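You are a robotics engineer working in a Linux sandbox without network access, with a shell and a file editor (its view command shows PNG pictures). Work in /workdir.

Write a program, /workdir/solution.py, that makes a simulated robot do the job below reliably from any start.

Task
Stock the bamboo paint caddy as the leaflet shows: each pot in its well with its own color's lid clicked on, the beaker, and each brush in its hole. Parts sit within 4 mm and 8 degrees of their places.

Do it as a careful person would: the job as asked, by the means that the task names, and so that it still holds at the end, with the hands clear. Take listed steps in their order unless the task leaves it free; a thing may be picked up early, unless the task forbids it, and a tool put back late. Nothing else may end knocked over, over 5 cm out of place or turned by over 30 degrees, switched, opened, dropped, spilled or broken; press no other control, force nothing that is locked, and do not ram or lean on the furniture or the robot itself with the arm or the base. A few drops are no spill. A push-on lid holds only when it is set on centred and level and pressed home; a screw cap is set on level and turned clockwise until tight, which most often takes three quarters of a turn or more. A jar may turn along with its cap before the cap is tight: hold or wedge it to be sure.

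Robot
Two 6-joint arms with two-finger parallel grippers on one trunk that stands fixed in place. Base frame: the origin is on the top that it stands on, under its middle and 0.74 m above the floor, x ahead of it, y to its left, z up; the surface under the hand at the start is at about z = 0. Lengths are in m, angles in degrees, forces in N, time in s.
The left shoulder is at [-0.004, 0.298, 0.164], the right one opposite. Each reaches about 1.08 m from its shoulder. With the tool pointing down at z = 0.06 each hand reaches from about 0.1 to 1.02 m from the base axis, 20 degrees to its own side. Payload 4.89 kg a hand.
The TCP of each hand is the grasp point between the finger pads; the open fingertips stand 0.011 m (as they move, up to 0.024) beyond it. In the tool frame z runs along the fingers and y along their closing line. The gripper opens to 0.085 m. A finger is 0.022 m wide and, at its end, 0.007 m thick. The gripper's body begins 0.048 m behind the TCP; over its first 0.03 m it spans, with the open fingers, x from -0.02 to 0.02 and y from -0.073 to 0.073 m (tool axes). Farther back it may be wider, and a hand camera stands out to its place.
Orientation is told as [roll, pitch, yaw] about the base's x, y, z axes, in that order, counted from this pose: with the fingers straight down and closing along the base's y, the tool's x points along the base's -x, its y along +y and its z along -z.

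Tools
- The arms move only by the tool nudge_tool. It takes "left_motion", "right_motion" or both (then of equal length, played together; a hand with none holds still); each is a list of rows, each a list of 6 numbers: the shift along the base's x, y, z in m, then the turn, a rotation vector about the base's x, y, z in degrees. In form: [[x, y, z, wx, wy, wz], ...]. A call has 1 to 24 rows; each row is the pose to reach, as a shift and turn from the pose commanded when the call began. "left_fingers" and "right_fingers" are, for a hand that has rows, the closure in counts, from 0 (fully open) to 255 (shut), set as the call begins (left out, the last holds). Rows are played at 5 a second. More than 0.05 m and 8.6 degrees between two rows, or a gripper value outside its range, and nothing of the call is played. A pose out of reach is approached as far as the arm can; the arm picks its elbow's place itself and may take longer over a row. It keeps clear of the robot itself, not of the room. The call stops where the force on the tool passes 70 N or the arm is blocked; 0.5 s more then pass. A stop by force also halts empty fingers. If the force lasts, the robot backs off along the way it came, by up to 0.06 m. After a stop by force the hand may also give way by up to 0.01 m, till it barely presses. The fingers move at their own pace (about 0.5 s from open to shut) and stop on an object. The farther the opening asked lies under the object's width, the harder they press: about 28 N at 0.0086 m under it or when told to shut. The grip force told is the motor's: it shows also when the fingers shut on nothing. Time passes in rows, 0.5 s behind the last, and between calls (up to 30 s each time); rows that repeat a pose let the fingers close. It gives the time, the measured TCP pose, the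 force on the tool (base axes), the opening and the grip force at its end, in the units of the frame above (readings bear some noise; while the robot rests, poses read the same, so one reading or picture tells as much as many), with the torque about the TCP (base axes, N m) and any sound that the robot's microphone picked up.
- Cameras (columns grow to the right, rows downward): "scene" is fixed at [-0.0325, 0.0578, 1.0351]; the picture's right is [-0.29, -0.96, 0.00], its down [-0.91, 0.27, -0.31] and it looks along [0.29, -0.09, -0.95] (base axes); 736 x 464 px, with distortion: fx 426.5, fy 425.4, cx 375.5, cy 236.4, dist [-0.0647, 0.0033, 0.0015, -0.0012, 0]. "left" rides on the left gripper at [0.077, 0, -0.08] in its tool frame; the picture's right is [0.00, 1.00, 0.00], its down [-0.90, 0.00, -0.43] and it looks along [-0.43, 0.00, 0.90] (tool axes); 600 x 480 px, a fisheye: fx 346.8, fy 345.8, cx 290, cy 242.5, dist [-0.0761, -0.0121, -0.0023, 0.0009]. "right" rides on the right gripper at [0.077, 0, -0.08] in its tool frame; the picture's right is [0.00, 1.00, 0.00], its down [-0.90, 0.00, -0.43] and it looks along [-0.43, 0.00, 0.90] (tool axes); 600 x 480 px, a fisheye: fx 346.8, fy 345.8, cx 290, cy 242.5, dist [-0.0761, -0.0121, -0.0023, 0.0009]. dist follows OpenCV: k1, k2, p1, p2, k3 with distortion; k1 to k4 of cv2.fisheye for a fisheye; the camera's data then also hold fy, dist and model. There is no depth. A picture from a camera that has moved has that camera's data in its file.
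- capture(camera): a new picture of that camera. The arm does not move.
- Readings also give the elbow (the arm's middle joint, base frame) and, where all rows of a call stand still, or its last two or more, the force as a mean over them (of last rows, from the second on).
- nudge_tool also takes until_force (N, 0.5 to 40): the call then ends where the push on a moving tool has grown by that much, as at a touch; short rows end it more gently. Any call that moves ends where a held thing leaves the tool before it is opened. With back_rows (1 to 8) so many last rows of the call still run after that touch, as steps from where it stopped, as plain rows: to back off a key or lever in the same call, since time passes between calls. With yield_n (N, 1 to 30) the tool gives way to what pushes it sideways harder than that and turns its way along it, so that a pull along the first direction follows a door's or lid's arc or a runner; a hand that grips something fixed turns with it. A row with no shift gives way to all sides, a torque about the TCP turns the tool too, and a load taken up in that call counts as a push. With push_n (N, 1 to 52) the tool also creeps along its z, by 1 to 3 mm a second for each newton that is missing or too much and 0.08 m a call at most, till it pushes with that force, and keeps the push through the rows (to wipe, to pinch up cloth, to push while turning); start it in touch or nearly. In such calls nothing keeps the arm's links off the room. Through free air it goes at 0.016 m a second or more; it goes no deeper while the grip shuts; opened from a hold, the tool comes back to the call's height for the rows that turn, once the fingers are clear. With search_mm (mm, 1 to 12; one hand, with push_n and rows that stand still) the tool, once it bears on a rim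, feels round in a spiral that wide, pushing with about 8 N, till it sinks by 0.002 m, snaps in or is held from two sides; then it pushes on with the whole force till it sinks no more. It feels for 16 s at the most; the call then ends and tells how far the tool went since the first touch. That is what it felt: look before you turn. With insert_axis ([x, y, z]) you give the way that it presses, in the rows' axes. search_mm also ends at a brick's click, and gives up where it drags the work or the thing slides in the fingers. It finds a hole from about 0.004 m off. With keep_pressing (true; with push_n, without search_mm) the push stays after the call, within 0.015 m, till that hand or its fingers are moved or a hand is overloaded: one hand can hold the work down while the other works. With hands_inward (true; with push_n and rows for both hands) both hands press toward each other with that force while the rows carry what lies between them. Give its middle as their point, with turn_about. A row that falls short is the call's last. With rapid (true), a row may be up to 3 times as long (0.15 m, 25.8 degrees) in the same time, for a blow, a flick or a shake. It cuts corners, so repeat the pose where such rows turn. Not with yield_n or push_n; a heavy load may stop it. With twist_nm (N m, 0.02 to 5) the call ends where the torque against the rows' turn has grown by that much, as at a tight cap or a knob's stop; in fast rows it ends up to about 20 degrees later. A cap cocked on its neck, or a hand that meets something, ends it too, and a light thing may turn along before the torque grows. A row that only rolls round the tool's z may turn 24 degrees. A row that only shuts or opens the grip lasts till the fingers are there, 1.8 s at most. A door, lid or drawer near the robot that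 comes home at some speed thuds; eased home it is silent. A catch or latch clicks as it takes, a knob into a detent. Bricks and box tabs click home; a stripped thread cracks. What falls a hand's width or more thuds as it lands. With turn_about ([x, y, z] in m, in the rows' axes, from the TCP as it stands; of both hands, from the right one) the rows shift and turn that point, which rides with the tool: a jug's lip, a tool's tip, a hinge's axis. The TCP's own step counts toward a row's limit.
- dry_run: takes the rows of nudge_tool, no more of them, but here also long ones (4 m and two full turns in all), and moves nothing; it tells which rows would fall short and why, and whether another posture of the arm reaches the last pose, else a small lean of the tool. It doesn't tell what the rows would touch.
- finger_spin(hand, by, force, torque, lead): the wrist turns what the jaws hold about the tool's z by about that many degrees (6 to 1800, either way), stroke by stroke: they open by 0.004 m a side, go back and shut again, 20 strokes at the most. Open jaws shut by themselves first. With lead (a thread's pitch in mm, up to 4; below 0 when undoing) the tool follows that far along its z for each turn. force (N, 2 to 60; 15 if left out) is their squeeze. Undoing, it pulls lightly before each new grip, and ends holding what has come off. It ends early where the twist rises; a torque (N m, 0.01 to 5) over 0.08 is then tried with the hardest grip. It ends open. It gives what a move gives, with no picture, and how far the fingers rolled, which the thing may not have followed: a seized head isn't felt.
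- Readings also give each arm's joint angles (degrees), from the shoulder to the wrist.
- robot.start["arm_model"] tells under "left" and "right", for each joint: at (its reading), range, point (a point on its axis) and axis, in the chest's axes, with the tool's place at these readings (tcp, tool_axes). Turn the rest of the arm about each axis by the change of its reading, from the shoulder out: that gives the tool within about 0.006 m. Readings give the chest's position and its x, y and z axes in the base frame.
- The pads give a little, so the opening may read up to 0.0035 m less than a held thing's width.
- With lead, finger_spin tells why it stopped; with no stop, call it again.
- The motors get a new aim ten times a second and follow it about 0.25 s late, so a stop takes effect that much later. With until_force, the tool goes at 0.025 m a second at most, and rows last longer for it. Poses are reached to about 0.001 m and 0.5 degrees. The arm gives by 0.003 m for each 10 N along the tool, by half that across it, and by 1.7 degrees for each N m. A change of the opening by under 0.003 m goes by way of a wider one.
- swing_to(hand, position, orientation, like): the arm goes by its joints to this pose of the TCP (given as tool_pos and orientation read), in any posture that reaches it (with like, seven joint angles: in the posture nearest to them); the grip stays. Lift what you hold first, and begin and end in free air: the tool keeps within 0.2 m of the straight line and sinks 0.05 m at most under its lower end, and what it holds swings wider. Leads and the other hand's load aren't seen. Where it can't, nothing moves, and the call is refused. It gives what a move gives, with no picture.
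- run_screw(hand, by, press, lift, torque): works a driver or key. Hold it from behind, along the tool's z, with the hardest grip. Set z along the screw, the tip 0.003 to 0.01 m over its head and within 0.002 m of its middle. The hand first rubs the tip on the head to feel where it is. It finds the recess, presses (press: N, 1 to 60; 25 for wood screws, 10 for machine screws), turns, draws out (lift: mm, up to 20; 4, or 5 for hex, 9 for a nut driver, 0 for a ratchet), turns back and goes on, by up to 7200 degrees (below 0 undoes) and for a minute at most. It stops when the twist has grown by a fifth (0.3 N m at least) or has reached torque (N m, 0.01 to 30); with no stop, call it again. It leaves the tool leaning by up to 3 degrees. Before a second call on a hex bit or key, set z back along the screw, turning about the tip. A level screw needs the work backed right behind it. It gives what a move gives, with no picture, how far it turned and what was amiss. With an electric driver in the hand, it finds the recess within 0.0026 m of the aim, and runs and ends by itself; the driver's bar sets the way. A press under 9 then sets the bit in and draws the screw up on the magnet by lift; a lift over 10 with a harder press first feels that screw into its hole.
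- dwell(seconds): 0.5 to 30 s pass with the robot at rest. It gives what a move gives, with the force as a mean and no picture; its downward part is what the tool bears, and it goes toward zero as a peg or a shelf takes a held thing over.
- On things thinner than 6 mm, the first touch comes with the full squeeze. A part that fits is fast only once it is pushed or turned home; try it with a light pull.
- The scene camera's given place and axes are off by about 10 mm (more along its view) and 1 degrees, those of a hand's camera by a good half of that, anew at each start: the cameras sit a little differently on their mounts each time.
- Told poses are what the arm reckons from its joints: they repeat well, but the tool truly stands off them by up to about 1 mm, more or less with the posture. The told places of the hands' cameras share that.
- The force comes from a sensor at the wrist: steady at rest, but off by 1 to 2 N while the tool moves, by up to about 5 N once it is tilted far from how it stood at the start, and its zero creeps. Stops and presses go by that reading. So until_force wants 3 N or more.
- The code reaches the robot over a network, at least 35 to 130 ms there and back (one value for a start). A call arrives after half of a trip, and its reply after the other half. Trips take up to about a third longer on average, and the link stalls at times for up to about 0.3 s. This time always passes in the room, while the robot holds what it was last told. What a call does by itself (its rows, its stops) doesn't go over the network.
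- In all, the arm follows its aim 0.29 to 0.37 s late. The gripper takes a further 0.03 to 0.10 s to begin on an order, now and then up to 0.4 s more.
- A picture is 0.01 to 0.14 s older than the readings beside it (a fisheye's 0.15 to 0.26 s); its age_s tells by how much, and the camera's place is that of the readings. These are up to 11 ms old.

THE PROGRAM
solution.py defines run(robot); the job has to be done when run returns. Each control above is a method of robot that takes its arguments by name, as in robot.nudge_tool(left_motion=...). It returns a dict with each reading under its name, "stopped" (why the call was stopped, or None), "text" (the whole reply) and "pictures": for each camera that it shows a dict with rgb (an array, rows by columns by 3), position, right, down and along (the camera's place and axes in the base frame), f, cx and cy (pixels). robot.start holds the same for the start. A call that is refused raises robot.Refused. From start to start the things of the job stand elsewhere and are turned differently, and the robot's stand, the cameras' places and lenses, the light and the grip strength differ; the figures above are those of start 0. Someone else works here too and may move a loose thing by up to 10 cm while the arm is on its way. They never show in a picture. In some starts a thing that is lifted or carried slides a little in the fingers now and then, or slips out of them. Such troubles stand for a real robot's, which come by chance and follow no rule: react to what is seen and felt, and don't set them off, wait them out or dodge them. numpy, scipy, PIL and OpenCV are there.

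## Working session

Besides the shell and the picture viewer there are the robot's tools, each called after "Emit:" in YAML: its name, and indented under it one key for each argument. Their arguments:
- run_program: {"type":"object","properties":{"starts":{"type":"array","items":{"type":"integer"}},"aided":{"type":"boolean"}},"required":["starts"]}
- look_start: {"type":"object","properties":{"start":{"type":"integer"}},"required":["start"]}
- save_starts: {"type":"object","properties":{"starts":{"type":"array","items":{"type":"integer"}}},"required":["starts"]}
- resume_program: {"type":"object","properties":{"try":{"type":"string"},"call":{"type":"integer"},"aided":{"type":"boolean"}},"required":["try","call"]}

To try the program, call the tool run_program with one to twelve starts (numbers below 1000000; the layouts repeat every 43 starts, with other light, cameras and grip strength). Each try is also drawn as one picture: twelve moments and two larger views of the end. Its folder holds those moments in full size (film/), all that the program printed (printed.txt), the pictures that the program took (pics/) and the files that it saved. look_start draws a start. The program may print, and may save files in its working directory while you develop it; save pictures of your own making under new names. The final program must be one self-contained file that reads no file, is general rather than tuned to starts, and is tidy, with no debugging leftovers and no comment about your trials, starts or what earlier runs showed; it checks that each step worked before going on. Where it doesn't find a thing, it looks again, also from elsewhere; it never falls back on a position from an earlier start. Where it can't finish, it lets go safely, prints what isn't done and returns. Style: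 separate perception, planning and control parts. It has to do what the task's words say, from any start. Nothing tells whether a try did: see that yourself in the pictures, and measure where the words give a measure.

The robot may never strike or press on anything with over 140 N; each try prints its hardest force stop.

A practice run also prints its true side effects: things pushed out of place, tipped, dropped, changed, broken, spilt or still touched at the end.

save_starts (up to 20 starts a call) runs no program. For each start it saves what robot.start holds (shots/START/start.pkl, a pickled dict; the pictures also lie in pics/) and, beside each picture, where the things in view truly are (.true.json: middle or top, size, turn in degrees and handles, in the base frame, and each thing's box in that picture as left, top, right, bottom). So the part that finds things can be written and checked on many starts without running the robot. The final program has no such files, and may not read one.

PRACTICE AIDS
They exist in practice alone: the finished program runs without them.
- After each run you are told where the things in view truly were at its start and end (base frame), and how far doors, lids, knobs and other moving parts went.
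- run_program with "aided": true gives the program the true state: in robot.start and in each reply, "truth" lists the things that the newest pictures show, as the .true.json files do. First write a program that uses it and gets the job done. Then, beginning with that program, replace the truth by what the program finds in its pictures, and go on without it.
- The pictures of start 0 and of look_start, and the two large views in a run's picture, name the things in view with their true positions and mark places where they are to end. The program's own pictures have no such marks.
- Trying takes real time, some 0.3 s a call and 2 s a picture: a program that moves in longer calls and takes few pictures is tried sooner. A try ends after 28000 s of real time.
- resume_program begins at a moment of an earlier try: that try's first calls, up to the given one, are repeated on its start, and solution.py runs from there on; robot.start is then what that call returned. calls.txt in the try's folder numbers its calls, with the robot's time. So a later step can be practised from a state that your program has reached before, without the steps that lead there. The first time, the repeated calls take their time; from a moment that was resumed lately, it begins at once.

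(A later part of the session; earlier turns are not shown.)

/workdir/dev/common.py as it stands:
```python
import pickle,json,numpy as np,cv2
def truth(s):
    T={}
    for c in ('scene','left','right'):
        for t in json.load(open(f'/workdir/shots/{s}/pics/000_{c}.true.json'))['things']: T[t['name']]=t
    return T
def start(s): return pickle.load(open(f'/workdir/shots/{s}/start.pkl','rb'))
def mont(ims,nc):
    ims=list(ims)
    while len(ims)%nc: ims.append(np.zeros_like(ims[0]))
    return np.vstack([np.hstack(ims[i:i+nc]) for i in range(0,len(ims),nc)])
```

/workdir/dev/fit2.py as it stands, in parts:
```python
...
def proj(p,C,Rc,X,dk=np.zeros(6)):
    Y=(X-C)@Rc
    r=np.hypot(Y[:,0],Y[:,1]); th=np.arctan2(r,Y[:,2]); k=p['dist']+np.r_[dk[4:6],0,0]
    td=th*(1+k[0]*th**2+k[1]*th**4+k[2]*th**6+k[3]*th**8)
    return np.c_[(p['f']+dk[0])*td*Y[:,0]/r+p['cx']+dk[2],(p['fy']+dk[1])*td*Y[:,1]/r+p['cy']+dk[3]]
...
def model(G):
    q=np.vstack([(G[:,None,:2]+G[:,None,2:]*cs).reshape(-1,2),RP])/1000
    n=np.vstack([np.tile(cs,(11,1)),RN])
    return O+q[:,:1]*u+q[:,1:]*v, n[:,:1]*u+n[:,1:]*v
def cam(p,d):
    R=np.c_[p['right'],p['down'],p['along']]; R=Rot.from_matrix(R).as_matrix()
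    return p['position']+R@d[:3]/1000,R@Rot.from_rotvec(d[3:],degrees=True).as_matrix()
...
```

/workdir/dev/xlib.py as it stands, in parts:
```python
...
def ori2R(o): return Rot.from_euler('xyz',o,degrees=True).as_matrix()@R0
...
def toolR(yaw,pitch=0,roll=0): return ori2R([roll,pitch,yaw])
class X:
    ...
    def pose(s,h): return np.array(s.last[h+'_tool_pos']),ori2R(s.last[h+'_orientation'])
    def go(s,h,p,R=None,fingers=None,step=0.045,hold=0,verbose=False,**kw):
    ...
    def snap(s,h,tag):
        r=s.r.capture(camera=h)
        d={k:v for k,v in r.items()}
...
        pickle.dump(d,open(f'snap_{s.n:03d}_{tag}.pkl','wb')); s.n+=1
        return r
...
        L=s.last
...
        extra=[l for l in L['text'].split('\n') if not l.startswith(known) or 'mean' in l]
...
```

```bash
cd /workdir && python3 - <<'E'
s=open('dev/xlib.py').read()
s=s.replace("d['tag']=tag; d['hand']=h","d['tag']=tag; d['hand']=h; d['last']={k:v for k,v in s.last.items() if k!='pictures'}")
s+='''    def say(s,h,tag,name=None):
        L=s.last
        known=('left','right','chest','t:')
        extra=[l for l in L['text'].split('\\n') if not l.startswith(known) or 'mean' in l]
        tr=[(t['centre'],t['tilt'],t['foot_top_z']) for t in L.get('truth',[]) if t['name']==name]
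        print(tag,L['t'],L[h+'_tool_pos'],L[h+'_orientation'],'F',L[h+'_force'],'w',L[h+'_gripper_width'],L[h+'_grip_force'],extra,tr)
def cnt(w): return int(round(255*(1-w/0.085)))
'''
open('dev/xlib.py','w').write(s)
E
cat > dev/x2.py <<'E'
def run(robot):
    x=X(robot)
    a=np.radians(77);u=np.array([np.cos(a),np.sin(a),0]);v=np.array([-np.sin(a),np.cos(a),0])
    W=lambda U,V,z:np.array([.41,-.05,z])+U*u+V*v
    for h,sg in (('right',1),('left',1)):
        if h=='right': x.go('left',[0.4,0.35,0.3],toolR(0)); x.go('right',[0.41,-0.1,0.25])
        else: x.go('right',[0.41,-0.1,0.25],toolR(0)); x.go('right',[0.45,-0.6,0.3]); x.go('left',[0.41,-0.05,0.25])
        for p,yaw,pitch in (([.41,-.05,.16],0,0),([.41,-.05,.16],60,0),([.41,-.05,.12],120,0),([.41,-.05,.12],-60,0),([.41,-.05,.12],-110,0),([.45,-.05,.07],0,0),([.49,-.05,.17],0,20),([.36,-.05,.08],0,-20),([.43,-.05,.26],0,0)):
            x.go(h,p,toolR(yaw,pitch),hold=2); x.snap(h,'cal')
        x.snap(h,'cal')
    h='left'; n='yellow paint pot'
    x.go(h,[.249,.071,.12],toolR(0),fingers=cnt(.06),hold=2); x.say(h,'over'); x.snap(h,'pot')
    x.go(h,[.249,.071,.046],hold=1); x.say(h,'down',n)
    x.go(h,[.249,.071,.046],fingers=cnt(.036),hold=2); x.say(h,'grip',n)
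    x.go(h,[.249,.071,.13],hold=2); x.say(h,'lift',n); x.snap(h,'potheld')
    x.go(h,W(-.124,-.038,.13),toolR(-13),hold=2); x.say(h,'over',n); x.snap(h,'potheld')
    x.go(h,W(-.124,-.038,.078),hold=1); x.say(h,'near',n)
    x.go(h,W(-.124,-.038,.045),step=.003,until_force=4); x.say(h,'in',n); x.snap(h,'potin')
    x.go(h,x.cmd[h][0],fingers=cnt(.054),hold=2); x.say(h,'open',n)
    x.go(h,W(-.124,-.038,.13),hold=2); x.say(h,'up',n); x.snap(h,'potin')
    n='yellow pot lid'
    x.go(h,[.33,-.357,.21],toolR(-45),fingers=cnt(.065))
    x.go(h,[.33,-.357,.11],toolR(-90),hold=2); x.say(h,'over',n); x.snap(h,'lid')
    x.go(h,[.33,-.357,.040],hold=1); x.say(h,'down',n)
    x.go(h,[.33,-.357,.040],fingers=cnt(.042),hold=2); x.say(h,'grip',n)
    x.go(h,[.33,-.357,.13],hold=2); x.say(h,'lift',n); x.snap(h,'lidheld')
    x.go(h,W(-.124,-.038,.15),toolR(-13),hold=2); x.say(h,'over',n); x.snap(h,'lidheld')
    x.go(h,W(-.124,-.038,.072),hold=2); x.say(h,'near',n); x.snap(h,'lidheld')
    for k in range(22):
        x.go(h,W(-.124,-.038,.067-.001*k),hold=1); x.say(h,'press %d'%(67-k),n)
        if abs(x.last[h+'_force'][2])>30: break
    x.snap(h,'lidon')
    x.go(h,x.pose(h)[0],fingers=cnt(.060),hold=2); x.say(h,'open',n)
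    x.go(h,W(-.124,-.038,.11),hold=2); x.say(h,'up',n); x.snap(h,'lidon')
    n='white beaker'
    x.go(h,[.177,.197,.15],toolR(0),fingers=cnt(.07),hold=2); x.say(h,'over',n); x.snap(h,'beaker')
    x.go(h,[.177,.197,.066],hold=1); x.say(h,'down',n)
    x.go(h,[.177,.197,.066],fingers=cnt(.045),hold=2); x.say(h,'grip',n)
    x.go(h,[.177,.197,.16],hold=2); x.say(h,'lift',n); x.snap(h,'beakerheld')
    x.go(h,W(.074,.034,.16),toolR(-13),hold=2); x.say(h,'over',n); x.snap(h,'beakerheld')
    x.go(h,W(.074,.034,.098),hold=1); x.say(h,'near',n)
    x.go(h,W(.074,.034,.062),step=.003,until_force=4); x.say(h,'in',n)
    x.go(h,x.cmd[h][0],fingers=cnt(.064),hold=2); x.say(h,'open',n)
    x.go(h,W(.074,.034,.16),hold=2); x.say(h,'up',n); x.snap(h,'beakerin')
    x.go('left',[0.4,0.35,0.3],toolR(0))
    h='right'
    for n,p,top,V in (('red mop brush',[.397,-.432],.156,.046),('blue detail brush',[.457,-.433],.136,-.046)):
        z=top-.036
        x.go(h,p+[.25],toolR(0),fingers=cnt(.04)); x.go(h,p+[.2],hold=2); x.snap(h,'brush')
        x.go(h,p+[z],hold=2); x.say(h,'down',n); x.snap(h,'brush')
        x.go(h,p+[z],fingers=255,hold=3); x.say(h,'grip',n)
        x.go(h,p+[z+.05],hold=2); x.say(h,'lift',n); x.snap(h,'brushheld')
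        x.go(h,[p[0],-.3,z+.09])
        x.go(h,W(.134,V,z+.09),toolR(-13+60),hold=2); x.say(h,'over',n); x.snap(h,'brushheld')
        x.go(h,W(.134,V,z+.026),hold=2); x.say(h,'near',n); x.snap(h,'brushheld')
        x.go(h,W(.134,V,z-.008),step=.003,until_force=4); x.say(h,'in',n)
        x.go(h,x.cmd[h][0],fingers=cnt(.035),hold=2); x.say(h,'open',n)
        x.go(h,W(.134,V,.22),hold=2); x.say(h,'up',n); x.snap(h,'brushin')
    print('.'*2100)
E
cat dev/xlib.py dev/x2.py > solution.py
```

```text
(no output)
```

Emit:
run_program:
  starts: [0]
  aided: true

```text
start 0: the program ran to its end; ended at 195 s after 144 calls; force stops 0; side effects: none; picture: runs/006_start0/film.png
truly, at the start (base frame, m): bamboo paint caddy middle [0.41, -0.05, 0.012], turned 77.0 degrees; yellow paint pot middle [0.249, 0.071, 0.018], turned -78.0 degrees; orange paint pot middle [0.237, 0.304, 0.018], turned -122.0 degrees; pink paint pot middle [0.593, 0.225, 0.018], turned -83.0 degrees; purple paint pot middle [0.177, -0.133, 0.018], turned -173.0 degrees; blue paint pot middle [0.361, 0.171, 0.018], turned -24.0 degrees; teal paint pot middle [0.497, 0.205, 0.018], turned 124.0 degrees; black paint pot middle [0.397, 0.3, 0.018], turned 132.0 degrees; white beaker middle [0.177, 0.197, 0.031], turned 93.0 degrees; red mop brush middle [0.397, -0.432, 0.081], turned -91.0 degrees; green filbert brush middle [0.337, -0.431, 0.076], turned -91.0 degrees; blue detail brush middle [0.457, -0.433, 0.071], turned -91.0 degrees; yellow pot lid middle [0.33, -0.357, 0.024], turned -87.0 degrees; orange pot lid middle [0.248, -0.283, 0.024], turned -87.0 degrees; pink pot lid middle [0.482, -0.27, 0.024], turned -87.0 degrees; purple pot lid middle [0.252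, -0.361, 0.024], turned -87.0 degrees
truly, at the end (base frame, m): bamboo paint caddy middle [0.41, -0.05, 0.012], turned 77.0 degrees; yellow paint pot middle [0.42, -0.18, 0.026], turned -89.0 degrees; orange paint pot middle [0.237, 0.304, 0.018], turned -122.0 degrees; pink paint pot middle [0.593, 0.225, 0.018], turned -83.0 degrees; purple paint pot middle [0.177, -0.133, 0.018], turned -173.0 degrees; blue paint pot middle [0.361, 0.171, 0.018], turned -24.0 degrees; teal paint pot middle [0.497, 0.205, 0.018], turned 124.0 degrees; black paint pot middle [0.397, 0.3, 0.018], turned 132.0 degrees; white beaker middle [0.393, 0.03, 0.039], turned 80.0 degrees; red mop brush middle [0.397, 0.09, 0.083], turned -44.0 degrees; green filbert brush middle [0.337, -0.431, 0.076], turned -91.0 degrees; blue detail brush middle [0.485, 0.07, 0.073], turned -44.0 degrees; yellow pot lid middle [0.42, -0.18, 0.043], turned -9.0 degrees; orange pot lid middle [0.248, -0.283, 0.024], turned -87.0 degrees; pink pot lid middle [0.482, -0.27, 0.024], turned -87.0 degrees; purple pot lid middle [0.252, -0.361, 0.024], turned -87.0 degrees
.0703, 0.1027] [0.1, 0.0, 47.0] F [0.2, -0.2, 0.9] w 0.0355 0.1 ['left_mean force: [0.74, 1.03, 0.52]', 'right_mean force: [0.23, -0.24, 0.98]'] [([0.485, 0.07, 0.073], 0, [0.008, 0.138])]
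up 194.6 [0.4846, 0.0704, 0.2202] [0.1, 0.0, 47.0] F [-0.2, -0.8, 0.0] w 0.0355 0.0 ['left_mean force: [0.37, 0.03, 0.16]', 'right_mean force: [-0.19, -0.84, 0.29]'] [([0.485, 0.07, 0.073], 0, [0.008, 0.138])]
....................................................................................................................................................................................................................................................................................................................................................................................................................................................................................................................................................................................................................................................................................................................................................................................................................................................................................................................................................................................................................................................................................................................................................................................................................................................................................................................................................................................................................................................................................................................................................................................................................................................................................................................................................................................................................................................................................................................................................................................................................................................................................................................................................................................
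```

```bash
cd /workdir/runs/006_start0; sed -E "s/, 'right_mean force[^']*'//; s/left_mean force/m/" printed.txt | grep -v '^\.\.\.' | cut -c1-330
cd ../../dev; python3 - <<'E'
from common import *
import glob
fs=sorted(glob.glob('../runs/006_start0/snap_*.pkl'))
S=[pickle.load(open(f,'rb')) for f in fs]
def im(i):
    a=S[i]['pictures'][S[i]['hand']]['rgb'][:,:,::-1].copy(); cv2.putText(a,f"{i} {S[i]['tag']}",(200,20),0,.7,(0,255,255),2); return cv2.resize(a,(450,360),interpolation=cv2.INTER_AREA)
print([(i,s['tag']) for i,s in enumerate(S)][20:])
cv2.imwrite('v4.png',mont([im(i) for i in (22,24,27,28,30,31,33,35,36,38,39,45)],4))
E
```

```text
over 70.5 [0.2489, 0.0706, 0.1199] [0.1, -0.1, -0.1] F [0.3, 0.6, 1.2] w 0.0604 0.1 ['m: [0.14, 0.54, 0.3]'] []
down 72.0 [0.2488, 0.071, 0.0464] [0.1, -0.1, -0.1] F [0.4, 0.6, -0.2] w 0.0604 0.1 [] [([0.249, 0.071, 0.018], 0, [0.0, 0.036])]
grip 73.6 [0.2488, 0.071, 0.0466] [0.1, -0.1, -0.1] F [0.7, 0.3, 0.6] w 0.0424 16.6 ['m: [0.7, 0.46, 0.64]'] [([0.249, 0.071, 0.018], 0, [0.0, 0.036])]
lift 75.2 [0.249, 0.0713, 0.1302] [0.1, -0.1, -0.1] F [0.5, 1.0, 0.3] w 0.0424 16.3 ['m: [-0.12, 1.2, 1.05]'] [([0.249, 0.071, 0.102], 0, [0.084, 0.12])]
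over 77.9 [0.4195, -0.1793, 0.1301] [-0.2, 0.1, -12.9] F [-0.3, 1.1, 0.5] w 0.0424 16.8 ['m: [0.15, 0.09, 0.47]'] [([0.419, -0.18, 0.102], 0, [0.083, 0.12])]
near 79.4 [0.4194, -0.1792, 0.0784] [-0.2, 0.1, -12.9] F [-0.1, 0.4, 0.4] w 0.0424 16.7 [] [([0.419, -0.179, 0.05], 0, [0.032, 0.068])]
STOP stopped in row 10 (left hand): the force on the tool changed by as much as was asked; the commanded pose now lies on the row's line, as far along as the tool got
in 82.1 [0.4194, -0.1803, 0.0547] [-0.2, 0.1, -12.9] F [0.7, -0.1, 0.9] w 0.0424 16.1 ["stopped in row 10 (left hand): the force on the tool changed by as much as was asked; the commanded pose now lies on the row's line, as far along as the tool got"] [([0.419, -0.18, 0.026], 0, [0.008, 0.044])]
open 83.8 [0.4185, -0.1799, 0.0546] [-0.2, 0.1, -12.9] F [0.2, 0.1, 0.9] w 0.0544 0.1 ['m: [0.28, 0.17, 0.67]'] [([0.419, -0.18, 0.026], 0, [0.008, 0.044])]
up 85.4 [0.4186, -0.1787, 0.1298] [-0.2, 0.1, -12.9] F [-0.5, 0.3, 0.3] w 0.0544 0.1 ['m: [-0.09, 0.49, 0.71]'] [([0.419, -0.18, 0.026], 0, [0.008, 0.044])]
over 91.4 [0.3299, -0.3571, 0.1097] [0.2, -0.1, -90.2] F [0.2, 0.4, 0.6] w 0.0655 0.1 ['m: [0.15, 0.15, 0.74]'] [([0.33, -0.357, 0.024], 0, [0.02, 0.028])]
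down 92.9 [0.3301, -0.3566, 0.0398] [0.2, -0.1, -90.2] F [-0.4, 0.4, 1.0] w 0.0655 0.0 [] [([0.33, -0.357, 0.024], 0, [0.02, 0.028])]
grip 95.1 [0.33, -0.3566, 0.0402] [0.2, -0.1, -90.2] F [-0.2, 0.5, 0.6] w 0.0512 27.5 ['m: [-0.3, 0.42, 0.97]'] [([0.33, -0.357, 0.024], 0, [0.02, 0.028])]
lift 96.7 [0.3301, -0.3567, 0.1304] [0.2, -0.1, -90.2] F [0.7, -0.4, 0.3] w 0.0512 27.7 ['m: [0.73, 0.25, 0.87]'] [([0.33, -0.357, 0.114], 0, [0.109, 0.118])]
over 100.0 [0.4188, -0.1788, 0.1497] [0.2, -0.3, -13.1] F [0.3, 0.3, 0.6] w 0.0512 27.2 ['m: [0.57, 0.31, 0.34]'] [([0.419, -0.179, 0.134], 0, [0.129, 0.138])]
near 101.7 [0.4187, -0.1786, 0.0722] [0.2, -0.3, -13.2] F [0.2, 0.6, 0.7] w 0.0512 27.5 ['m: [0.55, 0.15, 0.38]'] [([0.419, -0.179, 0.056], 0, [0.052, 0.06])]
press 67 103.0 [0.4186, -0.1787, 0.0671] [0.2, -0.3, -13.2] F [0.3, 1.0, 0.8] w 0.0512 27.3 [] [([0.419, -0.179, 0.051], 0, [0.046, 0.055])]
press 66 104.2 [0.4188, -0.1789, 0.0662] [0.2, -0.3, -13.2] F [0.2, 0.5, 0.4] w 0.0512 27.7 [] [([0.419, -0.179, 0.05], 0, [0.045, 0.054])]
press 65 105.3 [0.4189, -0.1788, 0.0649] [0.2, -0.3, -13.2] F [0.6, 0.1, 0.1] w 0.0512 27.6 [] [([0.419, -0.179, 0.049], 0, [0.044, 0.053])]
press 64 106.5 [0.4188, -0.1786, 0.064] [0.2, -0.3, -13.2] F [0.8, 0.6, 0.6] w 0.0512 27.5 [] [([0.419, -0.179, 0.048], 0, [0.043, 0.052])]
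press 63 107.7 [0.4187, -0.1788, 0.0631] [0.2, -0.3, -13.2] F [1.0, -0.2, 0.1] w 0.0512 28.2 [] [([0.419, -0.179, 0.047], 0, [0.042, 0.051])]
press 62 108.8 [0.4189, -0.1787, 0.062] [0.2, -0.3, -13.2] F [0.3, 0.5, -0.1] w 0.0512 27.6 [] [([0.419, -0.179, 0.045], 0, [0.041, 0.05])]
press 61 110.0 [0.4187, -0.1789, 0.0607] [0.2, -0.3, -13.2] F [0.0, 0.2, -0.1] w 0.0512 27.4 [] [([0.419, -0.179, 0.044], 0, [0.04, 0.049])]
press 60 111.2 [0.4188, -0.1789, 0.0602] [0.2, -0.3, -13.2] F [0.5, 0.0, 1.6] w 0.0512 27.3 [] [([0.419, -0.179, 0.044], 0, [0.039, 0.048])]
press 59 112.3 [0.4189, -0.1787, 0.0592] [0.2, -0.2, -13.2] F [0.9, -0.7, 0.9] w 0.0512 27.5 ['heard: snap'] [([0.419, -0.179, 0.043], 0, [0.039, 0.047])]
press 58 113.5 [0.4189, -0.1787, 0.0592] [0.2, -0.2, -13.2] F [0.3, -0.2, 3.3] w 0.0512 27.3 [] [([0.419, -0.179, 0.043], 0, [0.039, 0.047])]
press 57 114.7 [0.419, -0.1788, 0.0592] [0.2, -0.2, -13.2] F [-0.1, 0.3, 5.0] w 0.0512 27.2 [] [([0.419, -0.179, 0.043], 0, [0.039, 0.047])]
press 56 115.9 [0.4191, -0.1789, 0.0591] [0.2, -0.3, -13.2] F [0.1, 0.8, 7.4] w 0.0512 27.3 [] [([0.419, -0.179, 0.043], 0, [0.039, 0.047])]
press 55 117.0 [0.4193, -0.1791, 0.0591] [0.2, -0.3, -13.2] F [-1.0, 1.8, 9.3] w 0.0512 27.8 [] [([0.419, -0.179, 0.043], 0, [0.038, 0.047])]
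press 54 118.2 [0.4192, -0.1792, 0.0591] [0.2, -0.4, -13.2] F [1.7, 1.5, 11.0] w 0.0512 27.5 [] [([0.419, -0.179, 0.043], 0, [0.038, 0.047])]
press 53 119.4 [0.4195, -0.1796, 0.0592] [0.2, -0.3, -13.2] F [-0.4, 2.5, 13.2] w 0.0512 27.2 [] [([0.42, -0.18, 0.043], 0, [0.038, 0.047])]
press 52 120.5 [0.4195, -0.1798, 0.0591] [0.2, -0.5, -13.2] F [0.7, 2.4, 16.1] w 0.0512 27.7 [] [([0.42, -0.18, 0.043], 0, [0.038, 0.047])]
press 51 121.7 [0.4195, -0.1797, 0.0591] [0.0, -0.5, -13.2] F [0.1, 0.6, 18.3] w 0.0512 27.9 [] [([0.42, -0.18, 0.043], 0, [0.038, 0.047])]
press 50 122.9 [0.4195, -0.1797, 0.0588] [0.0, -0.5, -13.2] F [-0.5, 0.4, 20.0] w 0.0512 27.9 [] [([0.42, -0.18, 0.043], 0, [0.038, 0.047])]
press 49 124.0 [0.4195, -0.1797, 0.0576] [0.0, -0.5, -13.2] F [-0.3, 0.2, 19.4] w 0.0512 27.8 [] [([0.42, -0.18, 0.043], 0, [0.038, 0.047])]
press 48 125.2 [0.4195, -0.1797, 0.0573] [0.0, -0.5, -13.2] F [-1.0, 0.2, 19.4] w 0.0512 27.1 [] [([0.42, -0.18, 0.043], 0, [0.038, 0.047])]
press 47 126.4 [0.4197, -0.1797, 0.0555] [0.0, -0.5, -13.2] F [-0.7, 0.0, 18.4] w 0.0508 26.7 [] [([0.42, -0.18, 0.043], 0, [0.038, 0.047])]
press 46 127.5 [0.4198, -0.1798, 0.055] [-0.1, -0.5, -13.2] F [-0.8, -0.1, 18.3] w 0.0508 27.1 [] [([0.42, -0.18, 0.043], 0, [0.038, 0.047])]
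open 129.1 [0.4194, -0.1794, 0.0554] [0.0, 0.0, -13.2] F [0.0, 0.3, 0.5] w 0.06 0.0 ['m: [0.15, 0.44, 0.64]'] [([0.42, -0.18, 0.043], 0, [0.039, 0.047])]
up 130.7 [0.4189, -0.1788, 0.1095] [0.0, 0.0, -13.2] F [-0.4, 0.0, 0.1] w 0.06 0.1 ['m: [-0.41, 0.38, 0.44]'] [([0.42, -0.18, 0.043], 0, [0.039, 0.047])]
over 134.0 [0.1768, 0.1969, 0.1498] [0.2, -0.1, -0.5] F [0.3, 0.8, 0.2] w 0.0701 0.1 ['m: [-0.23, 1.7, 0.25]'] [([0.177, 0.197, 0.031], 0, [0.0, 0.062])]
down 135.6 [0.1763, 0.1978, 0.0666] [0.2, -0.1, -0.4] F [0.7, 0.0, 1.1] w 0.0701 0.0 [] [([0.177, 0.197, 0.031], 0, [0.0, 0.062])]
grip 137.1 [0.1764, 0.1978, 0.0669] [0.1, -0.1, 0.0] F [0.3, 0.8, 3.6] w 0.0536 21.9 ['m: [0.34, 0.63, 2.59]'] [([0.177, 0.198, 0.031], 0, [0.0, 0.063])]
lift 138.9 [0.1767, 0.1976, 0.16] [0.2, -0.1, 0.0] F [0.2, 0.1, -1.1] w 0.0536 21.7 ['m: [-0.13, 0.5, -0.14]'] [([0.177, 0.198, 0.125], 0, [0.093, 0.156])]
over 141.7 [0.3935, 0.03, 0.16] [0.1, -0.2, -12.9] F [0.5, 0.9, 0.3] w 0.0536 22.2 ['m: [0.97, 0.03, 0.49]'] [([0.394, 0.03, 0.125], 0, [0.093, 0.156])]
near 143.2 [0.3935, 0.0299, 0.0982] [0.1, -0.2, -12.9] F [0.3, 0.4, 0.5] w 0.0536 21.6 [] [([0.394, 0.03, 0.062], 0, [0.031, 0.094])]
STOP stopped in row 11 (left hand): the force on the tool changed by as much as was asked; the commanded pose now lies on the row's line, as far along as the tool got
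in 146.0 [0.3931, 0.0298, 0.0747] [0.1, -0.2, -12.9] F [0.4, -0.3, 1.1] w 0.0536 21.8 ["stopped in row 11 (left hand): the force on the tool changed by as much as was asked; the commanded pose now lies on the row's line, as far along as the tool got"] [([0.394, 0.03, 0.039], 0, [0.008, 0.071])]
open 147.5 [0.3931, 0.0298, 0.0747] [0.1, -0.2, -13.4] F [0.2, -0.1, 0.3] w 0.0643 0.0 ['m: [0.17, -0.2, 0.6]'] [([0.393, 0.03, 0.039], 0, [0.008, 0.07])]
up 149.1 [0.3938, 0.0306, 0.1599] [0.1, -0.2, -13.4] F [-0.1, 0.7, 0.7] w 0.0643 0.1 ['m: [-0.2, 0.9, 0.9]'] [([0.393, 0.03, 0.039], 0, [0.008, 0.07])]
down 156.7 [0.3956, -0.4321, 0.12] [0.0, 0.0, 0.2] F [-0.2, 0.0, 1.0] w 0.0408 0.1 ['m: [0.05, 0.65, 0.56]'] [([0.397, -0.432, 0.081], 0, [0.006, 0.156])]
grip 158.6 [0.3956, -0.4321, 0.12] [0.0, 0.0, 0.2] F [0.0, -0.2, 0.8] w 0.0144 26.5 ['m: [0.03, 0.5, 0.76]'] [([0.397, -0.432, 0.081], 0, [0.006, 0.156])]
lift 160.2 [0.3962, -0.4324, 0.1694] [0.0, 0.0, 0.2] F [0.3, 0.6, -0.6] w 0.0144 27.1 ['m: [0.13, 0.3, 0.1]'] [([0.398, -0.432, 0.13], 0, [0.055, 0.205])]
over 164.8 [0.3942, 0.0901, 0.2098] [0.0, -0.1, 47.1] F [-0.4, -0.5, 0.3] w 0.0144 26.6 ['m: [0.82, -0.45, 0.74]'] [([0.395, 0.091, 0.171], 0, [0.095, 0.246])]
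near 166.6 [0.3947, 0.0902, 0.1458] [0.0, -0.1, 47.1] F [-0.2, -0.1, 0.5] w 0.0144 26.8 ['m: [0.6, 0.03, 0.66]'] [([0.396, 0.091, 0.107], 0, [0.032, 0.182])]
STOP stopped in row 6 (right hand): the force on the tool changed by as much as was asked; the commanded pose now lies on the row's line, as far along as the tool got
in 168.5 [0.3948, 0.0904, 0.136] [-0.2, -0.1, 47.1] F [1.0, -0.8, 0.1] w 0.0144 27.1 ["stopped in row 6 (right hand): the force on the tool changed by as much as was asked; the commanded pose now lies on the row's line, as far along as the tool got"] [([0.396, 0.091, 0.097], 0, [0.022, 0.172])]
open 170.1 [0.3947, 0.0904, 0.1371] [-0.2, -0.1, 47.1] F [0.7, -0.1, 0.2] w 0.0352 0.1 ['m: [0.5, 0.52, 0.44]'] [([0.397, 0.09, 0.083], 0, [0.008, 0.158])]
up 171.7 [0.3946, 0.0908, 0.2204] [-0.2, -0.1, 47.1] F [0.3, 0.2, 0.2] w 0.0352 0.0 ['m: [0.74, 0.87, 0.71]'] [([0.397, 0.09, 0.083], 0, [0.008, 0.158])]
down 178.5 [0.4564, -0.433, 0.1006] [0.4, 0.1, 0.0] F [0.5, -0.8, 0.2] w 0.0404 0.1 ['m: [0.58, 0.64, 0.78]'] [([0.457, -0.433, 0.071], 0, [0.006, 0.136])]
grip 180.4 [0.4564, -0.433, 0.1007] [0.4, 0.1, 0.0] F [0.6, -1.1, 0.3] w 0.012 27.8 ['m: [0.26, 0.5, 0.49]'] [([0.457, -0.433, 0.071], 0, [0.006, 0.136])]
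lift 182.0 [0.4565, -0.4328, 0.1504] [0.4, 0.1, 0.0] F [0.0, -0.3, -0.2] w 0.012 27.8 ['m: [0.58, 0.51, 0.63]'] [([0.458, -0.433, 0.121], 0, [0.056, 0.186])]
over 186.6 [0.4842, 0.0708, 0.1906] [0.1, 0.0, 47.0] F [0.1, -0.3, -0.1] w 0.012 27.5 ['m: [0.29, 0.17, 0.48]'] [([0.485, 0.071, 0.161], 0, [0.096, 0.226])]
near 188.3 [0.4849, 0.0703, 0.1268] [0.1, 0.0, 47.0] F [0.1, 0.1, 0.0] w 0.012 27.8 ['m: [0.54, 0.49, 0.46]'] [([0.486, 0.071, 0.097], 0, [0.032, 0.162])]
STOP stopped in row 11 (right hand): the force on the tool changed by as much as was asked; the commanded pose now lies on the row's line, as far along as the tool got
in 191.3 [0.485, 0.0704, 0.1028] [0.1, 0.0, 47.0] F [0.6, -0.2, 1.6] w 0.012 26.9 ["stopped in row 11 (right hand): the force on the tool changed by as much as was asked; the commanded pose now lies on the row's line, as far along as the tool got"] [([0.486, 0.071, 0.073], 1, [0.008, 0.138])]
open 192.9 [0.485, 0.0703, 0.1027] [0.1, 0.0, 47.0] F [0.2, -0.2, 0.9] w 0.0355 0.1 ['m: [0.74, 1.03, 0.52]'] [([0.485, 0.07, 0.073], 0, [0.008, 0.138])]
up 194.6 [0.4846, 0.0704, 0.2202] [0.1, 0.0, 47.0] F [-0.2, -0.8, 0.0] w 0.0355 0.0 ['m: [0.37, 0.03, 0.16]'] [([0.485, 0.07, 0.073], 0, [0.008, 0.138])]
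[(20, 'pot'), (21, 'potheld'), (22, 'potheld'), (23, 'potin'), (24, 'potin'), (25, 'lid'), (26, 'lidheld'), (27, 'lidheld'), (28, 'lidheld'), (29, 'lidon'), (30, 'lidon'), (31, 'beaker'), (32, 'beakerheld'), (33, 'beakerheld'), (34, 'beakerin'), (35, 'brush'), (36, 'brush'), (37, 'brushheld'), (38, 'brushheld'), (39, 'brushheld'), (40, 'brushin'), (41, 'brush'), (42, 'brush'), (43, 'brushheld'), (44, 'brushheld'), (45, 'brushheld'), (46, 'brushin')]
```

View /workdir/dev/v4.png

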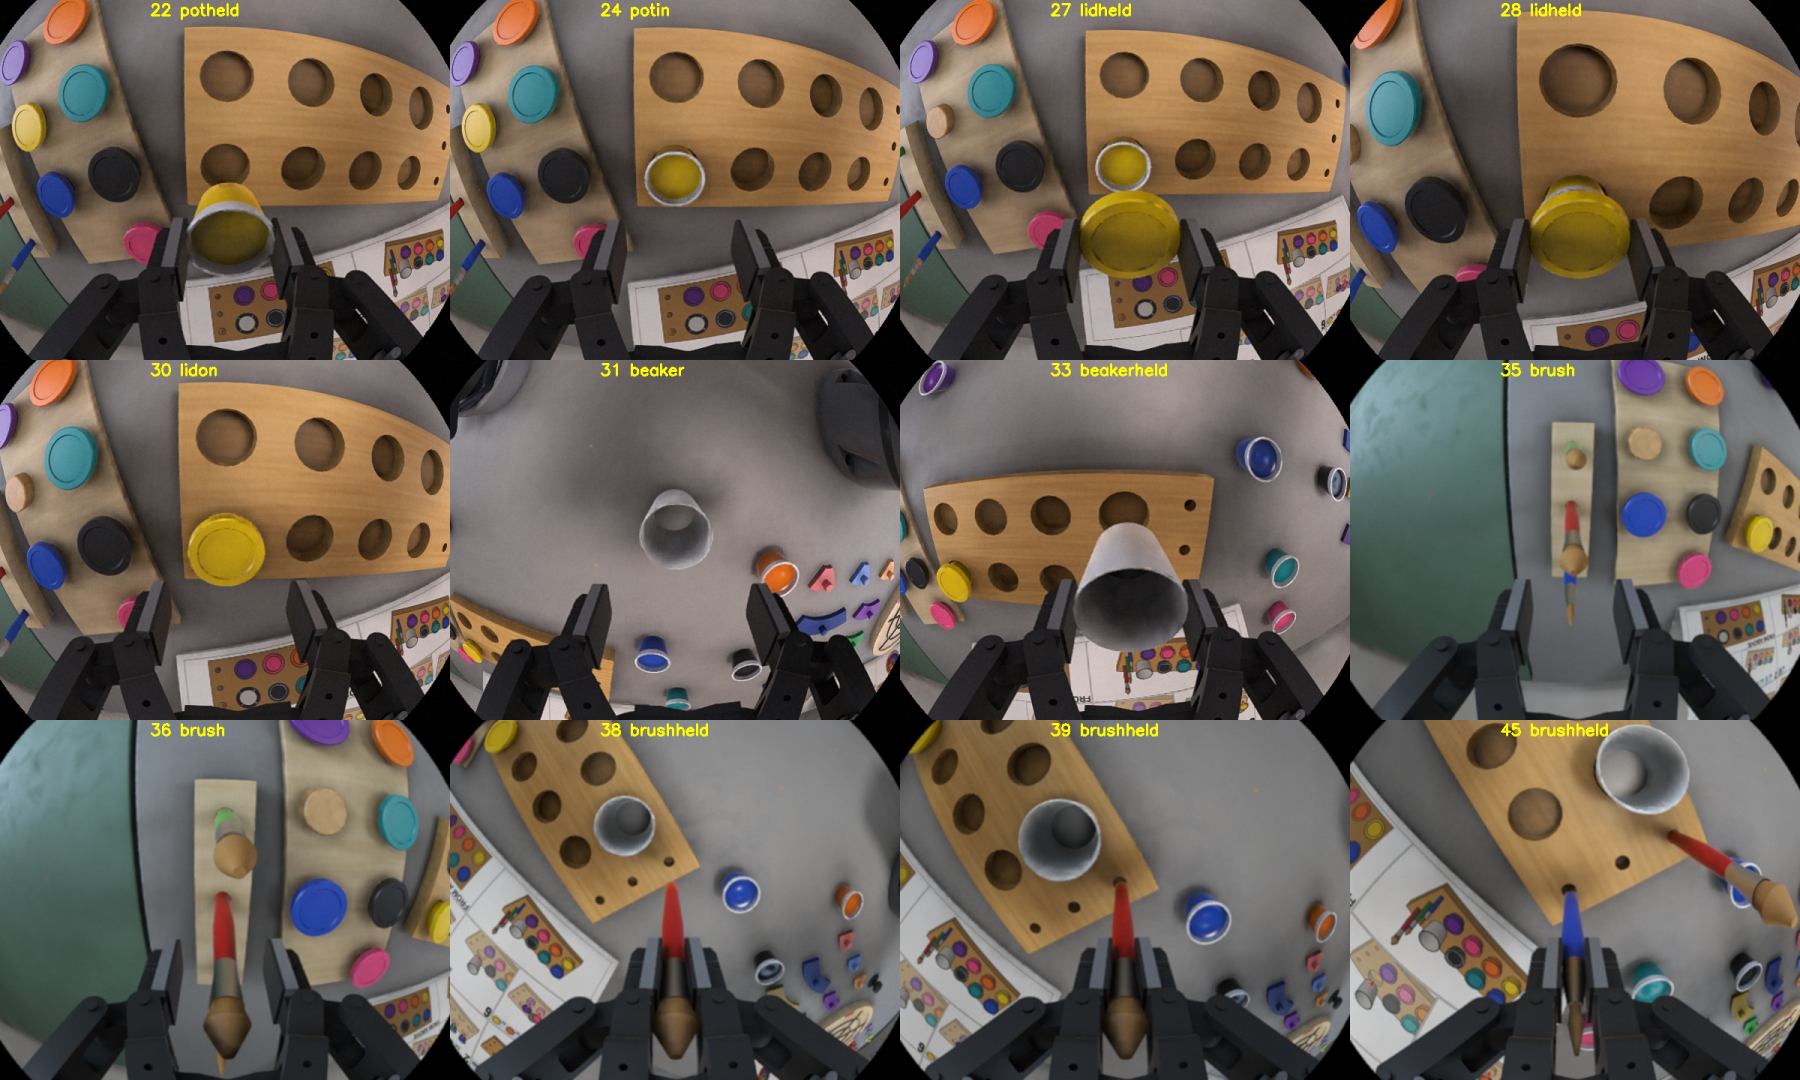

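```bash
cd /workdir/dev
cat > fit3.py <<'E'
exec(open('fit2.py').read().split("D=np.zeros")[0])
G=np.array([[x,y,19.6] for y in (34,-38) for x in (-124,-59,6,71)]+[[134,y,5.65] for y in (46,0,-46)]);G[3]=[74,34,23]
fs=sorted(glob.glob('../runs/006_start0/snap_*cal.pkl'))
for h in ('right','left'):
  S=[s for s in (pickle.load(open(f,'rb')) for f in fs) if s['hand']==h]
  P=[s['pictures'][h] for s in S]
  D=np.zeros((len(P),6));dk=np.zeros(6);X,N=model(G)
  for it,rng in enumerate([16,12,8,5,3,2,2,2]):
    obs=[]
    for p,d in zip(P,D):
        C,R=cam(p,d);px=proj(p,C,R,X,dk);tn=proj(p,C,R,X+1e-4*np.cross([0,0,1],N),dk)-px;n=np.c_[tn[:,1],-tn[:,0]];n/=np.linalg.norm(n,axis=1)[:,None]
        n*=np.sign(((proj(p,C,R,X+1e-4*N,dk)-px)*n).sum(1))[:,None]
        f=cv2.GaussianBlur(p['rgb'].astype(np.float32),(0,0),.7)
        s=np.arange(-rng,rng+.01,.1);Q=px[:,None]+s[None,:,None]*n[:,None]
        A=map_coordinates(f[...,0],[Q[...,1],Q[...,0]],order=3);B=map_coordinates(f[...,2]-f[...,0],[Q[...,1],Q[...,0]],order=3)
        A[528:]=B[528:]
        g=np.gradient(A,axis=1)*10;k=g.argmax(1);ok=(g.max(1)>3)&(k>0)&(k<len(s)-1)&(px[:,1]<295)&(px[:,1]>5)&(px[:,0]>5)&(px[:,0]<595)&(np.hypot(px[:,0]-290,px[:,1]-242)<325)
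        ok[528:]&=((C-X)*N).sum(1)[528:]<0
        obs.append((ok,(px+s[k][:,None]*n)[ok],n[ok]))
    def res(x): return np.concatenate([((proj(p,*cam(p,d),X[ok],x[60:] if it>5 else dk)-q)*n).sum(1) for p,d,(ok,q,n) in zip(P,x[:60].reshape(-1,6),obs)])
    r=least_squares(res,np.r_[D.ravel(),dk if it>5 else []],loss='cauchy',f_scale=max(.4,rng/6),max_nfev=15); D=r.x[:60].reshape(-1,6)
    if it>5: dk=r.x[60:]
    if it in (5,7):
      print(h,'median',np.median(abs(r.fun)),dk[:4],dk[4:]*100)
      T=[]
      for s,p,d in zip(S,P,D):
        C,R=cam(p,d);Rt=ori2R(s['last'][h+'_orientation']);t=np.array(s['last'][h+'_tool_pos'])
        a=np.radians(25.5);M=np.c_[[0,1,0],[-np.cos(a),0,-np.sin(a)],[-np.sin(a),0,np.cos(a)]]
        T.append(np.r_[d,1000*M.T@(Rt.T@(C-t)-[.077,0,-.08]),Rot.from_matrix(M.T@Rt.T@R).as_rotvec(degrees=True),1000*(p['position']-t-Rt@[.077,0,-.08])])
      T=np.array(T)
      if it==5: print(T)
      print(T.std(0))
E
python3 fit3.py
```

```text
right median 0.1953881783531639 [0. 0. 0. 0.] [0. 0.]
[[-2.54  0.11  0.02  0.28  0.08 -0.52 -2.64  0.24 -0.02  0.16  0.16 -0.43  0.1  -0.1   0.1 ]
 [-2.83  0.33  0.06  0.26  0.24 -0.43 -2.87  0.59  0.03  0.17  0.15 -0.38  0.15  0.17  0.13]
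 [-3.36  0.25 -0.03  0.11  0.3  -0.45 -3.26  0.68  0.16  0.09  0.14 -0.42 -0.32  0.36  0.  ]
 [-2.82 -0.33 -0.35  0.08  0.03 -0.56 -2.8  -0.44 -0.44  0.11  0.13 -0.42 -0.05  0.13  0.03]
 [-3.06 -0.22 -0.44  0.05  0.06 -0.54 -3.05 -0.18 -0.57  0.17  0.09 -0.52  0.02  0.01  0.13]
 [-2.36 -0.07  0.07  0.31  0.07 -0.5  -2.3   0.15 -0.08  0.18  0.14 -0.44  0.14  0.06  0.23]
 [-1.54  0.68  0.26  0.36 -0.13 -0.53 -1.58  0.71  0.05  0.3  -0.07 -0.49  0.02 -0.04  0.21]
 [-3.32  0.02 -0.12  0.24  0.27 -0.38 -3.35  0.35 -0.15  0.15  0.29 -0.28  0.22 -0.03  0.26]
 [-2.04  0.55 -0.03  0.34  0.07 -0.49 -1.97  0.63 -0.21  0.19  0.08 -0.4  -0.    0.07  0.2 ]
 [-1.93  0.57  0.1   0.34  0.06 -0.49 -1.87  0.65 -0.08  0.19  0.07 -0.4  -0.    0.07  0.2 ]]
[0.58 0.33 0.2  0.11 0.12 0.05 0.58 0.38 0.21 0.05 0.09 0.06 0.14 0.12 0.08]
right median 0.195709824457439 [2.57 2.66 0.06 0.52] [-0.28 -0.09]
[0.58 0.46 0.4  0.14 0.13 0.05 0.58 0.47 0.46 0.1  0.09 0.06 0.14 0.12 0.08]
left median 0.10006850728884704 [0. 0. 0. 0.] [0. 0.]
[[-5.25 -1.63 -3.14 -0.05  0.05 -0.64 -6.02 -0.18 -3.88 -0.1   0.06 -0.52  1.   -0.77  1.3 ]
 [-5.17 -0.53 -2.66  0.03  0.19 -0.56 -6.28  0.12 -3.91 -0.07  0.07 -0.49  1.   -0.51  1.4 ]
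 [-6.08  0.17 -2.3  -0.16  0.25 -0.57 -6.28 -0.06 -3.87 -0.17  0.07 -0.59  0.62 -0.65  1.3 ]
 [-6.94 -1.86 -3.09 -0.17  0.05 -0.67 -6.62 -0.58 -4.01 -0.17  0.14 -0.52  0.67 -0.52  1.4 ]
 [-7.6  -1.38 -3.12 -0.25  0.05 -0.67 -6.36 -0.55 -4.09 -0.1   0.05 -0.54  1.04 -0.73  1.23]
 [-5.33 -1.93 -3.13 -0.03  0.05 -0.63 -5.63 -0.23 -4.12 -0.11  0.05 -0.59  1.12 -0.3   1.63]
 [-4.38 -0.85 -2.28  0.08 -0.18 -0.66 -4.88  0.22 -3.52 -0.04 -0.09 -0.58  0.95 -0.5   1.35]
 [-6.23 -1.72 -3.65  0.01  0.19 -0.55 -6.57 -0.08 -4.   -0.05  0.23 -0.43  0.9  -0.34  1.43]
 [-4.9  -1.36 -3.43 -0.02  0.04 -0.65 -5.49 -0.13 -3.86 -0.13  0.05 -0.52  0.94 -0.6   0.93]
 [-4.91 -1.41 -3.33 -0.04  0.04 -0.64 -5.6  -0.18 -3.76 -0.15  0.05 -0.51  0.94 -0.7   0.93]]
[0.96 0.63 0.44 0.1  0.11 0.04 0.53 0.24 0.17 0.05 0.08 0.05 0.15 0.15 0.21]
left median 0.10055486766249905 [0.65 0.49 0.42 0.02] [-0.14  0.04]
[0.94 0.63 0.45 0.1  0.11 0.04 0.51 0.25 0.12 0.04 0.08 0.04 0.15 0.15 0.21]
```

```bash
cd /workdir
python3 - <<'E'
import sys; sys.path.insert(0,'dev')
from common import *
for h in ('left','right'):
    A=np.array([start(k)[h+'_joint angles']+start(k)[h+'_orientation']+start(k)[h+'_tool_pos'] for k in list(range(46))+[86,87]]); print(A.min(0),A.max(0))
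E
cat > dev/x3.py <<'E'
def run(robot):
    x=X(robot); rng=np.random.default_rng(0); out=[]
    def probe(h,p,R):
        p0,Rc=x.cmd[h]
        w=Rot.from_matrix(R@Rc.T).as_rotvec(degrees=True).tolist()
        r=robot.dry_run(**{h+'_motion':[[0,0,0]+w,(np.array(p)-p0).tolist()+w]})
        out.append(dict(h=h,p0=p0,p=np.array(p),R=R,text=r['text'],cmd=dict(x.cmd)))
    x.go('left',[0.4,0.35,0.32],toolR(0))
    t=time.time()
    for z in (0.2,):
        x.go('right',[0.45,-0.2,0.25])
        for k in range(150):
            a=rng.uniform(-.3,1.3); r=rng.uniform(.1,.2)
            probe('right',[.06+r*np.cos(a),-.42+r*np.sin(a),rng.uniform(.03,.3)],toolR(rng.uniform(-150,150),rng.choice([0,0,-20,20,-35,35])))
        x.go('right',[0.3,-0.05,0.15])
        for k in range(120):
            probe('right',[rng.uniform(-.1,.08),rng.uniform(-.15,.15),rng.uniform(.03,.3)],toolR(rng.uniform(-90,170),rng.choice([0,0,-20,20,-35,35])))
    print(time.time()-t)
    x.go('right',[0.25,-0.1,0.25],toolR(170,-30),hold=2); x.snap('right','pole')
    x.go('right',[0.3,-0.05,0.25],toolR(60))
    x.go('right',[0.5,-0.5,0.35],toolR(0))
    x.go('left',[0.3,0.1,0.15])
    for k in range(120):
        probe('left',[rng.uniform(-.1,.08),rng.uniform(-.15,.3),rng.uniform(.03,.3)],toolR(rng.uniform(-170,90),rng.choice([0,0,-20,20,-35,35])))
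    for k in range(150):
        probe('left',[rng.uniform(.08,.25),rng.uniform(-.5,-.25),rng.uniform(.03,.2)],toolR(rng.uniform(-170,80),rng.choice([0,0,-20,20,-35,35])))
    x.go('left',[0.2,0.15,0.2],toolR(-140,-30),hold=2); x.snap('left','pole')
    x.go('left',[0.35,0.15,0.3],toolR(-90,-60))
    x.go('right',[0.35,-0.1,0.3],toolR(0)); x.go('left',x.cmd['left'][0],hold=1); x.snap('left','hand')
    x.go('right',[0.35,-0.1,0.3],toolR(90),fingers=cnt(.055)); x.go('left',x.cmd['left'][0],hold=1); x.snap('left','hand')
    x.go('right',[0.35,-0.1,0.3],toolR(90),fingers=cnt(.025)); x.go('left',x.cmd['left'][0],hold=1); x.snap('left','hand')
    x.go('right',[0.6,-0.35,0.33],toolR(90))
    x.go('right',[0.65,-0.35,0.30],toolR(90,-20),hold=2); x.snap('right','leaf')
    x.go('right',[0.5,-0.5,0.35],toolR(0))
    x.go('left',[0.40,-0.03,0.36],toolR(0,-25),hold=2); x.snap('left','leaf')
    x.go('left',[0.60,0.2,0.36],toolR(-60,-10),hold=2); x.snap('left','leaf')
    pickle.dump(out,open('probes.pkl','wb'))
    print(' '*2100)
E
cat dev/xlib.py dev/x3.py > solution.py
```

```text
[ 1.170e+01  2.300e+00  0.000e+00  6.490e+01  8.740e+01  8.990e+01
  1.170e+01 -1.000e-01 -1.000e-01  0.000e+00  3.836e-01 -8.810e-02
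  2.463e-01] [4.290e+01 2.510e+01 0.000e+00 9.380e+01 1.032e+02 9.010e+01 4.290e+01
 1.000e-01 1.000e-01 2.000e-01 6.435e-01 1.862e-01 3.512e-01]
[-93.3    -21.       0.      82.9     87.4     89.9    -93.3     -0.2
  -0.1     -0.3      0.1732  -0.9273   0.2481] [ 1.100e+00  1.460e+01  0.000e+00  1.179e+02  1.044e+02  9.020e+01
  1.100e+00  1.000e-01  1.000e-01  6.000e-01  6.677e-01 -2.764e-01
  3.500e-01]
```

Emit:
run_program:
  starts: [0]
  aided: true

```text
start 0: the program ran to its end; ended at 132 s after 568 calls; force stops 0; side effects: none; picture: runs/007_start0/film.png
truly, at the start (base frame, m): bamboo paint caddy middle [0.41, -0.05, 0.012], turned 77.0 degrees; yellow paint pot middle [0.249, 0.071, 0.018], turned -78.0 degrees; orange paint pot middle [0.237, 0.304, 0.018], turned -122.0 degrees; pink paint pot middle [0.593, 0.225, 0.018], turned -83.0 degrees; purple paint pot middle [0.177, -0.133, 0.018], turned -173.0 degrees; blue paint pot middle [0.361, 0.171, 0.018], turned -24.0 degrees; teal paint pot middle [0.497, 0.205, 0.018], turned 124.0 degrees; black paint pot middle [0.397, 0.3, 0.018], turned 132.0 degrees; white beaker middle [0.177, 0.197, 0.031], turned 93.0 degrees; red mop brush middle [0.397, -0.432, 0.081], turned -91.0 degrees; green filbert brush middle [0.337, -0.431, 0.076], turned -91.0 degrees; blue detail brush middle [0.457, -0.433, 0.071], turned -91.0 degrees; yellow pot lid middle [0.33, -0.357, 0.024], turned -87.0 degrees; orange pot lid middle [0.248, -0.283, 0.024], turned -87.0 degrees; pink pot lid middle [0.482, -0.27, 0.024], turned -87.0 degrees; purple pot lid middle [0.252, -0.361, 0.024], turned -87.0 degrees
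truly, at the end (base frame, m): bamboo paint caddy middle [0.41, -0.05, 0.012], turned 77.0 degrees; yellow paint pot middle [0.249, 0.071, 0.018], turned -78.0 degrees; orange paint pot middle [0.237, 0.304, 0.018], turned -122.0 degrees; pink paint pot middle [0.593, 0.225, 0.018], turned -83.0 degrees; purple paint pot middle [0.177, -0.133, 0.018], turned -173.0 degrees; blue paint pot middle [0.361, 0.171, 0.018], turned -24.0 degrees; teal paint pot middle [0.497, 0.205, 0.018], turned 124.0 degrees; black paint pot middle [0.397, 0.3, 0.018], turned 132.0 degrees; white beaker middle [0.177, 0.197, 0.031], turned 93.0 degrees; red mop brush middle [0.397, -0.432, 0.081], turned -91.0 degrees; green filbert brush middle [0.337, -0.431, 0.076], turned -91.0 degrees; blue detail brush middle [0.457, -0.433, 0.071], turned -91.0 degrees; yellow pot lid middle [0.33, -0.357, 0.024], turned -87.0 degrees; orange pot lid middle [0.248, -0.283, 0.024], turned -87.0 degrees; pink pot lid middle [0.482, -0.27, 0.024], turned -87.0 degrees; purple pot lid middle [0.252, -0.361, 0.024], turned -87.0 degrees
51.495858669281006
```

```bash
cd /workdir/dev; python3 - <<'E'
from common import *
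import glob,re,collections
fs=sorted(glob.glob('../runs/007_start0/snap_*.pkl'))
S=[pickle.load(open(f,'rb')) for f in fs]
def im(i):
    a=S[i]['pictures'][S[i]['hand']]['rgb'][:,:,::-1].copy(); return cv2.resize(a,(450,360),interpolation=cv2.INTER_AREA)
cv2.imwrite('v5.png',mont([im(i) for i in range(len(S))],4))
P=pickle.load(open('../runs/007_start0/probes.pkl','rb'))
for a,b in ((0,150),(150,270),(270,390),(390,540)):
    print(collections.Counter(re.sub(r'[\d.]+ (m|degrees)','',p['text']).split(';')[0][-60:] for p in P[a:b]).most_common())
E
```

```text
[("all short: row 2 (row 2: the arm would meet the robot's body", 100), ('every row is in reach', 39), ("row 2 (row 2: the arm can't take that pose from this posture", 7), ('ort: row 2 (row 2: joint 6 at its end (1 is at the shoulder)', 4)]
[("all short: row 2 (row 2: the arm would meet the robot's body", 68), ('every row is in reach', 44), ('d fall short: row 2 (row 2: the arm would meet the other arm', 8)]
[("all short: row 2 (row 2: the arm would meet the robot's body", 64), ('every row is in reach', 53), ('d fall short: row 2 (row 2: the arm would meet the other arm', 3)]
[('d fall short: row 2 (row 2: the arm would meet the other arm', 148), ('every row is in reach', 2)]
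```

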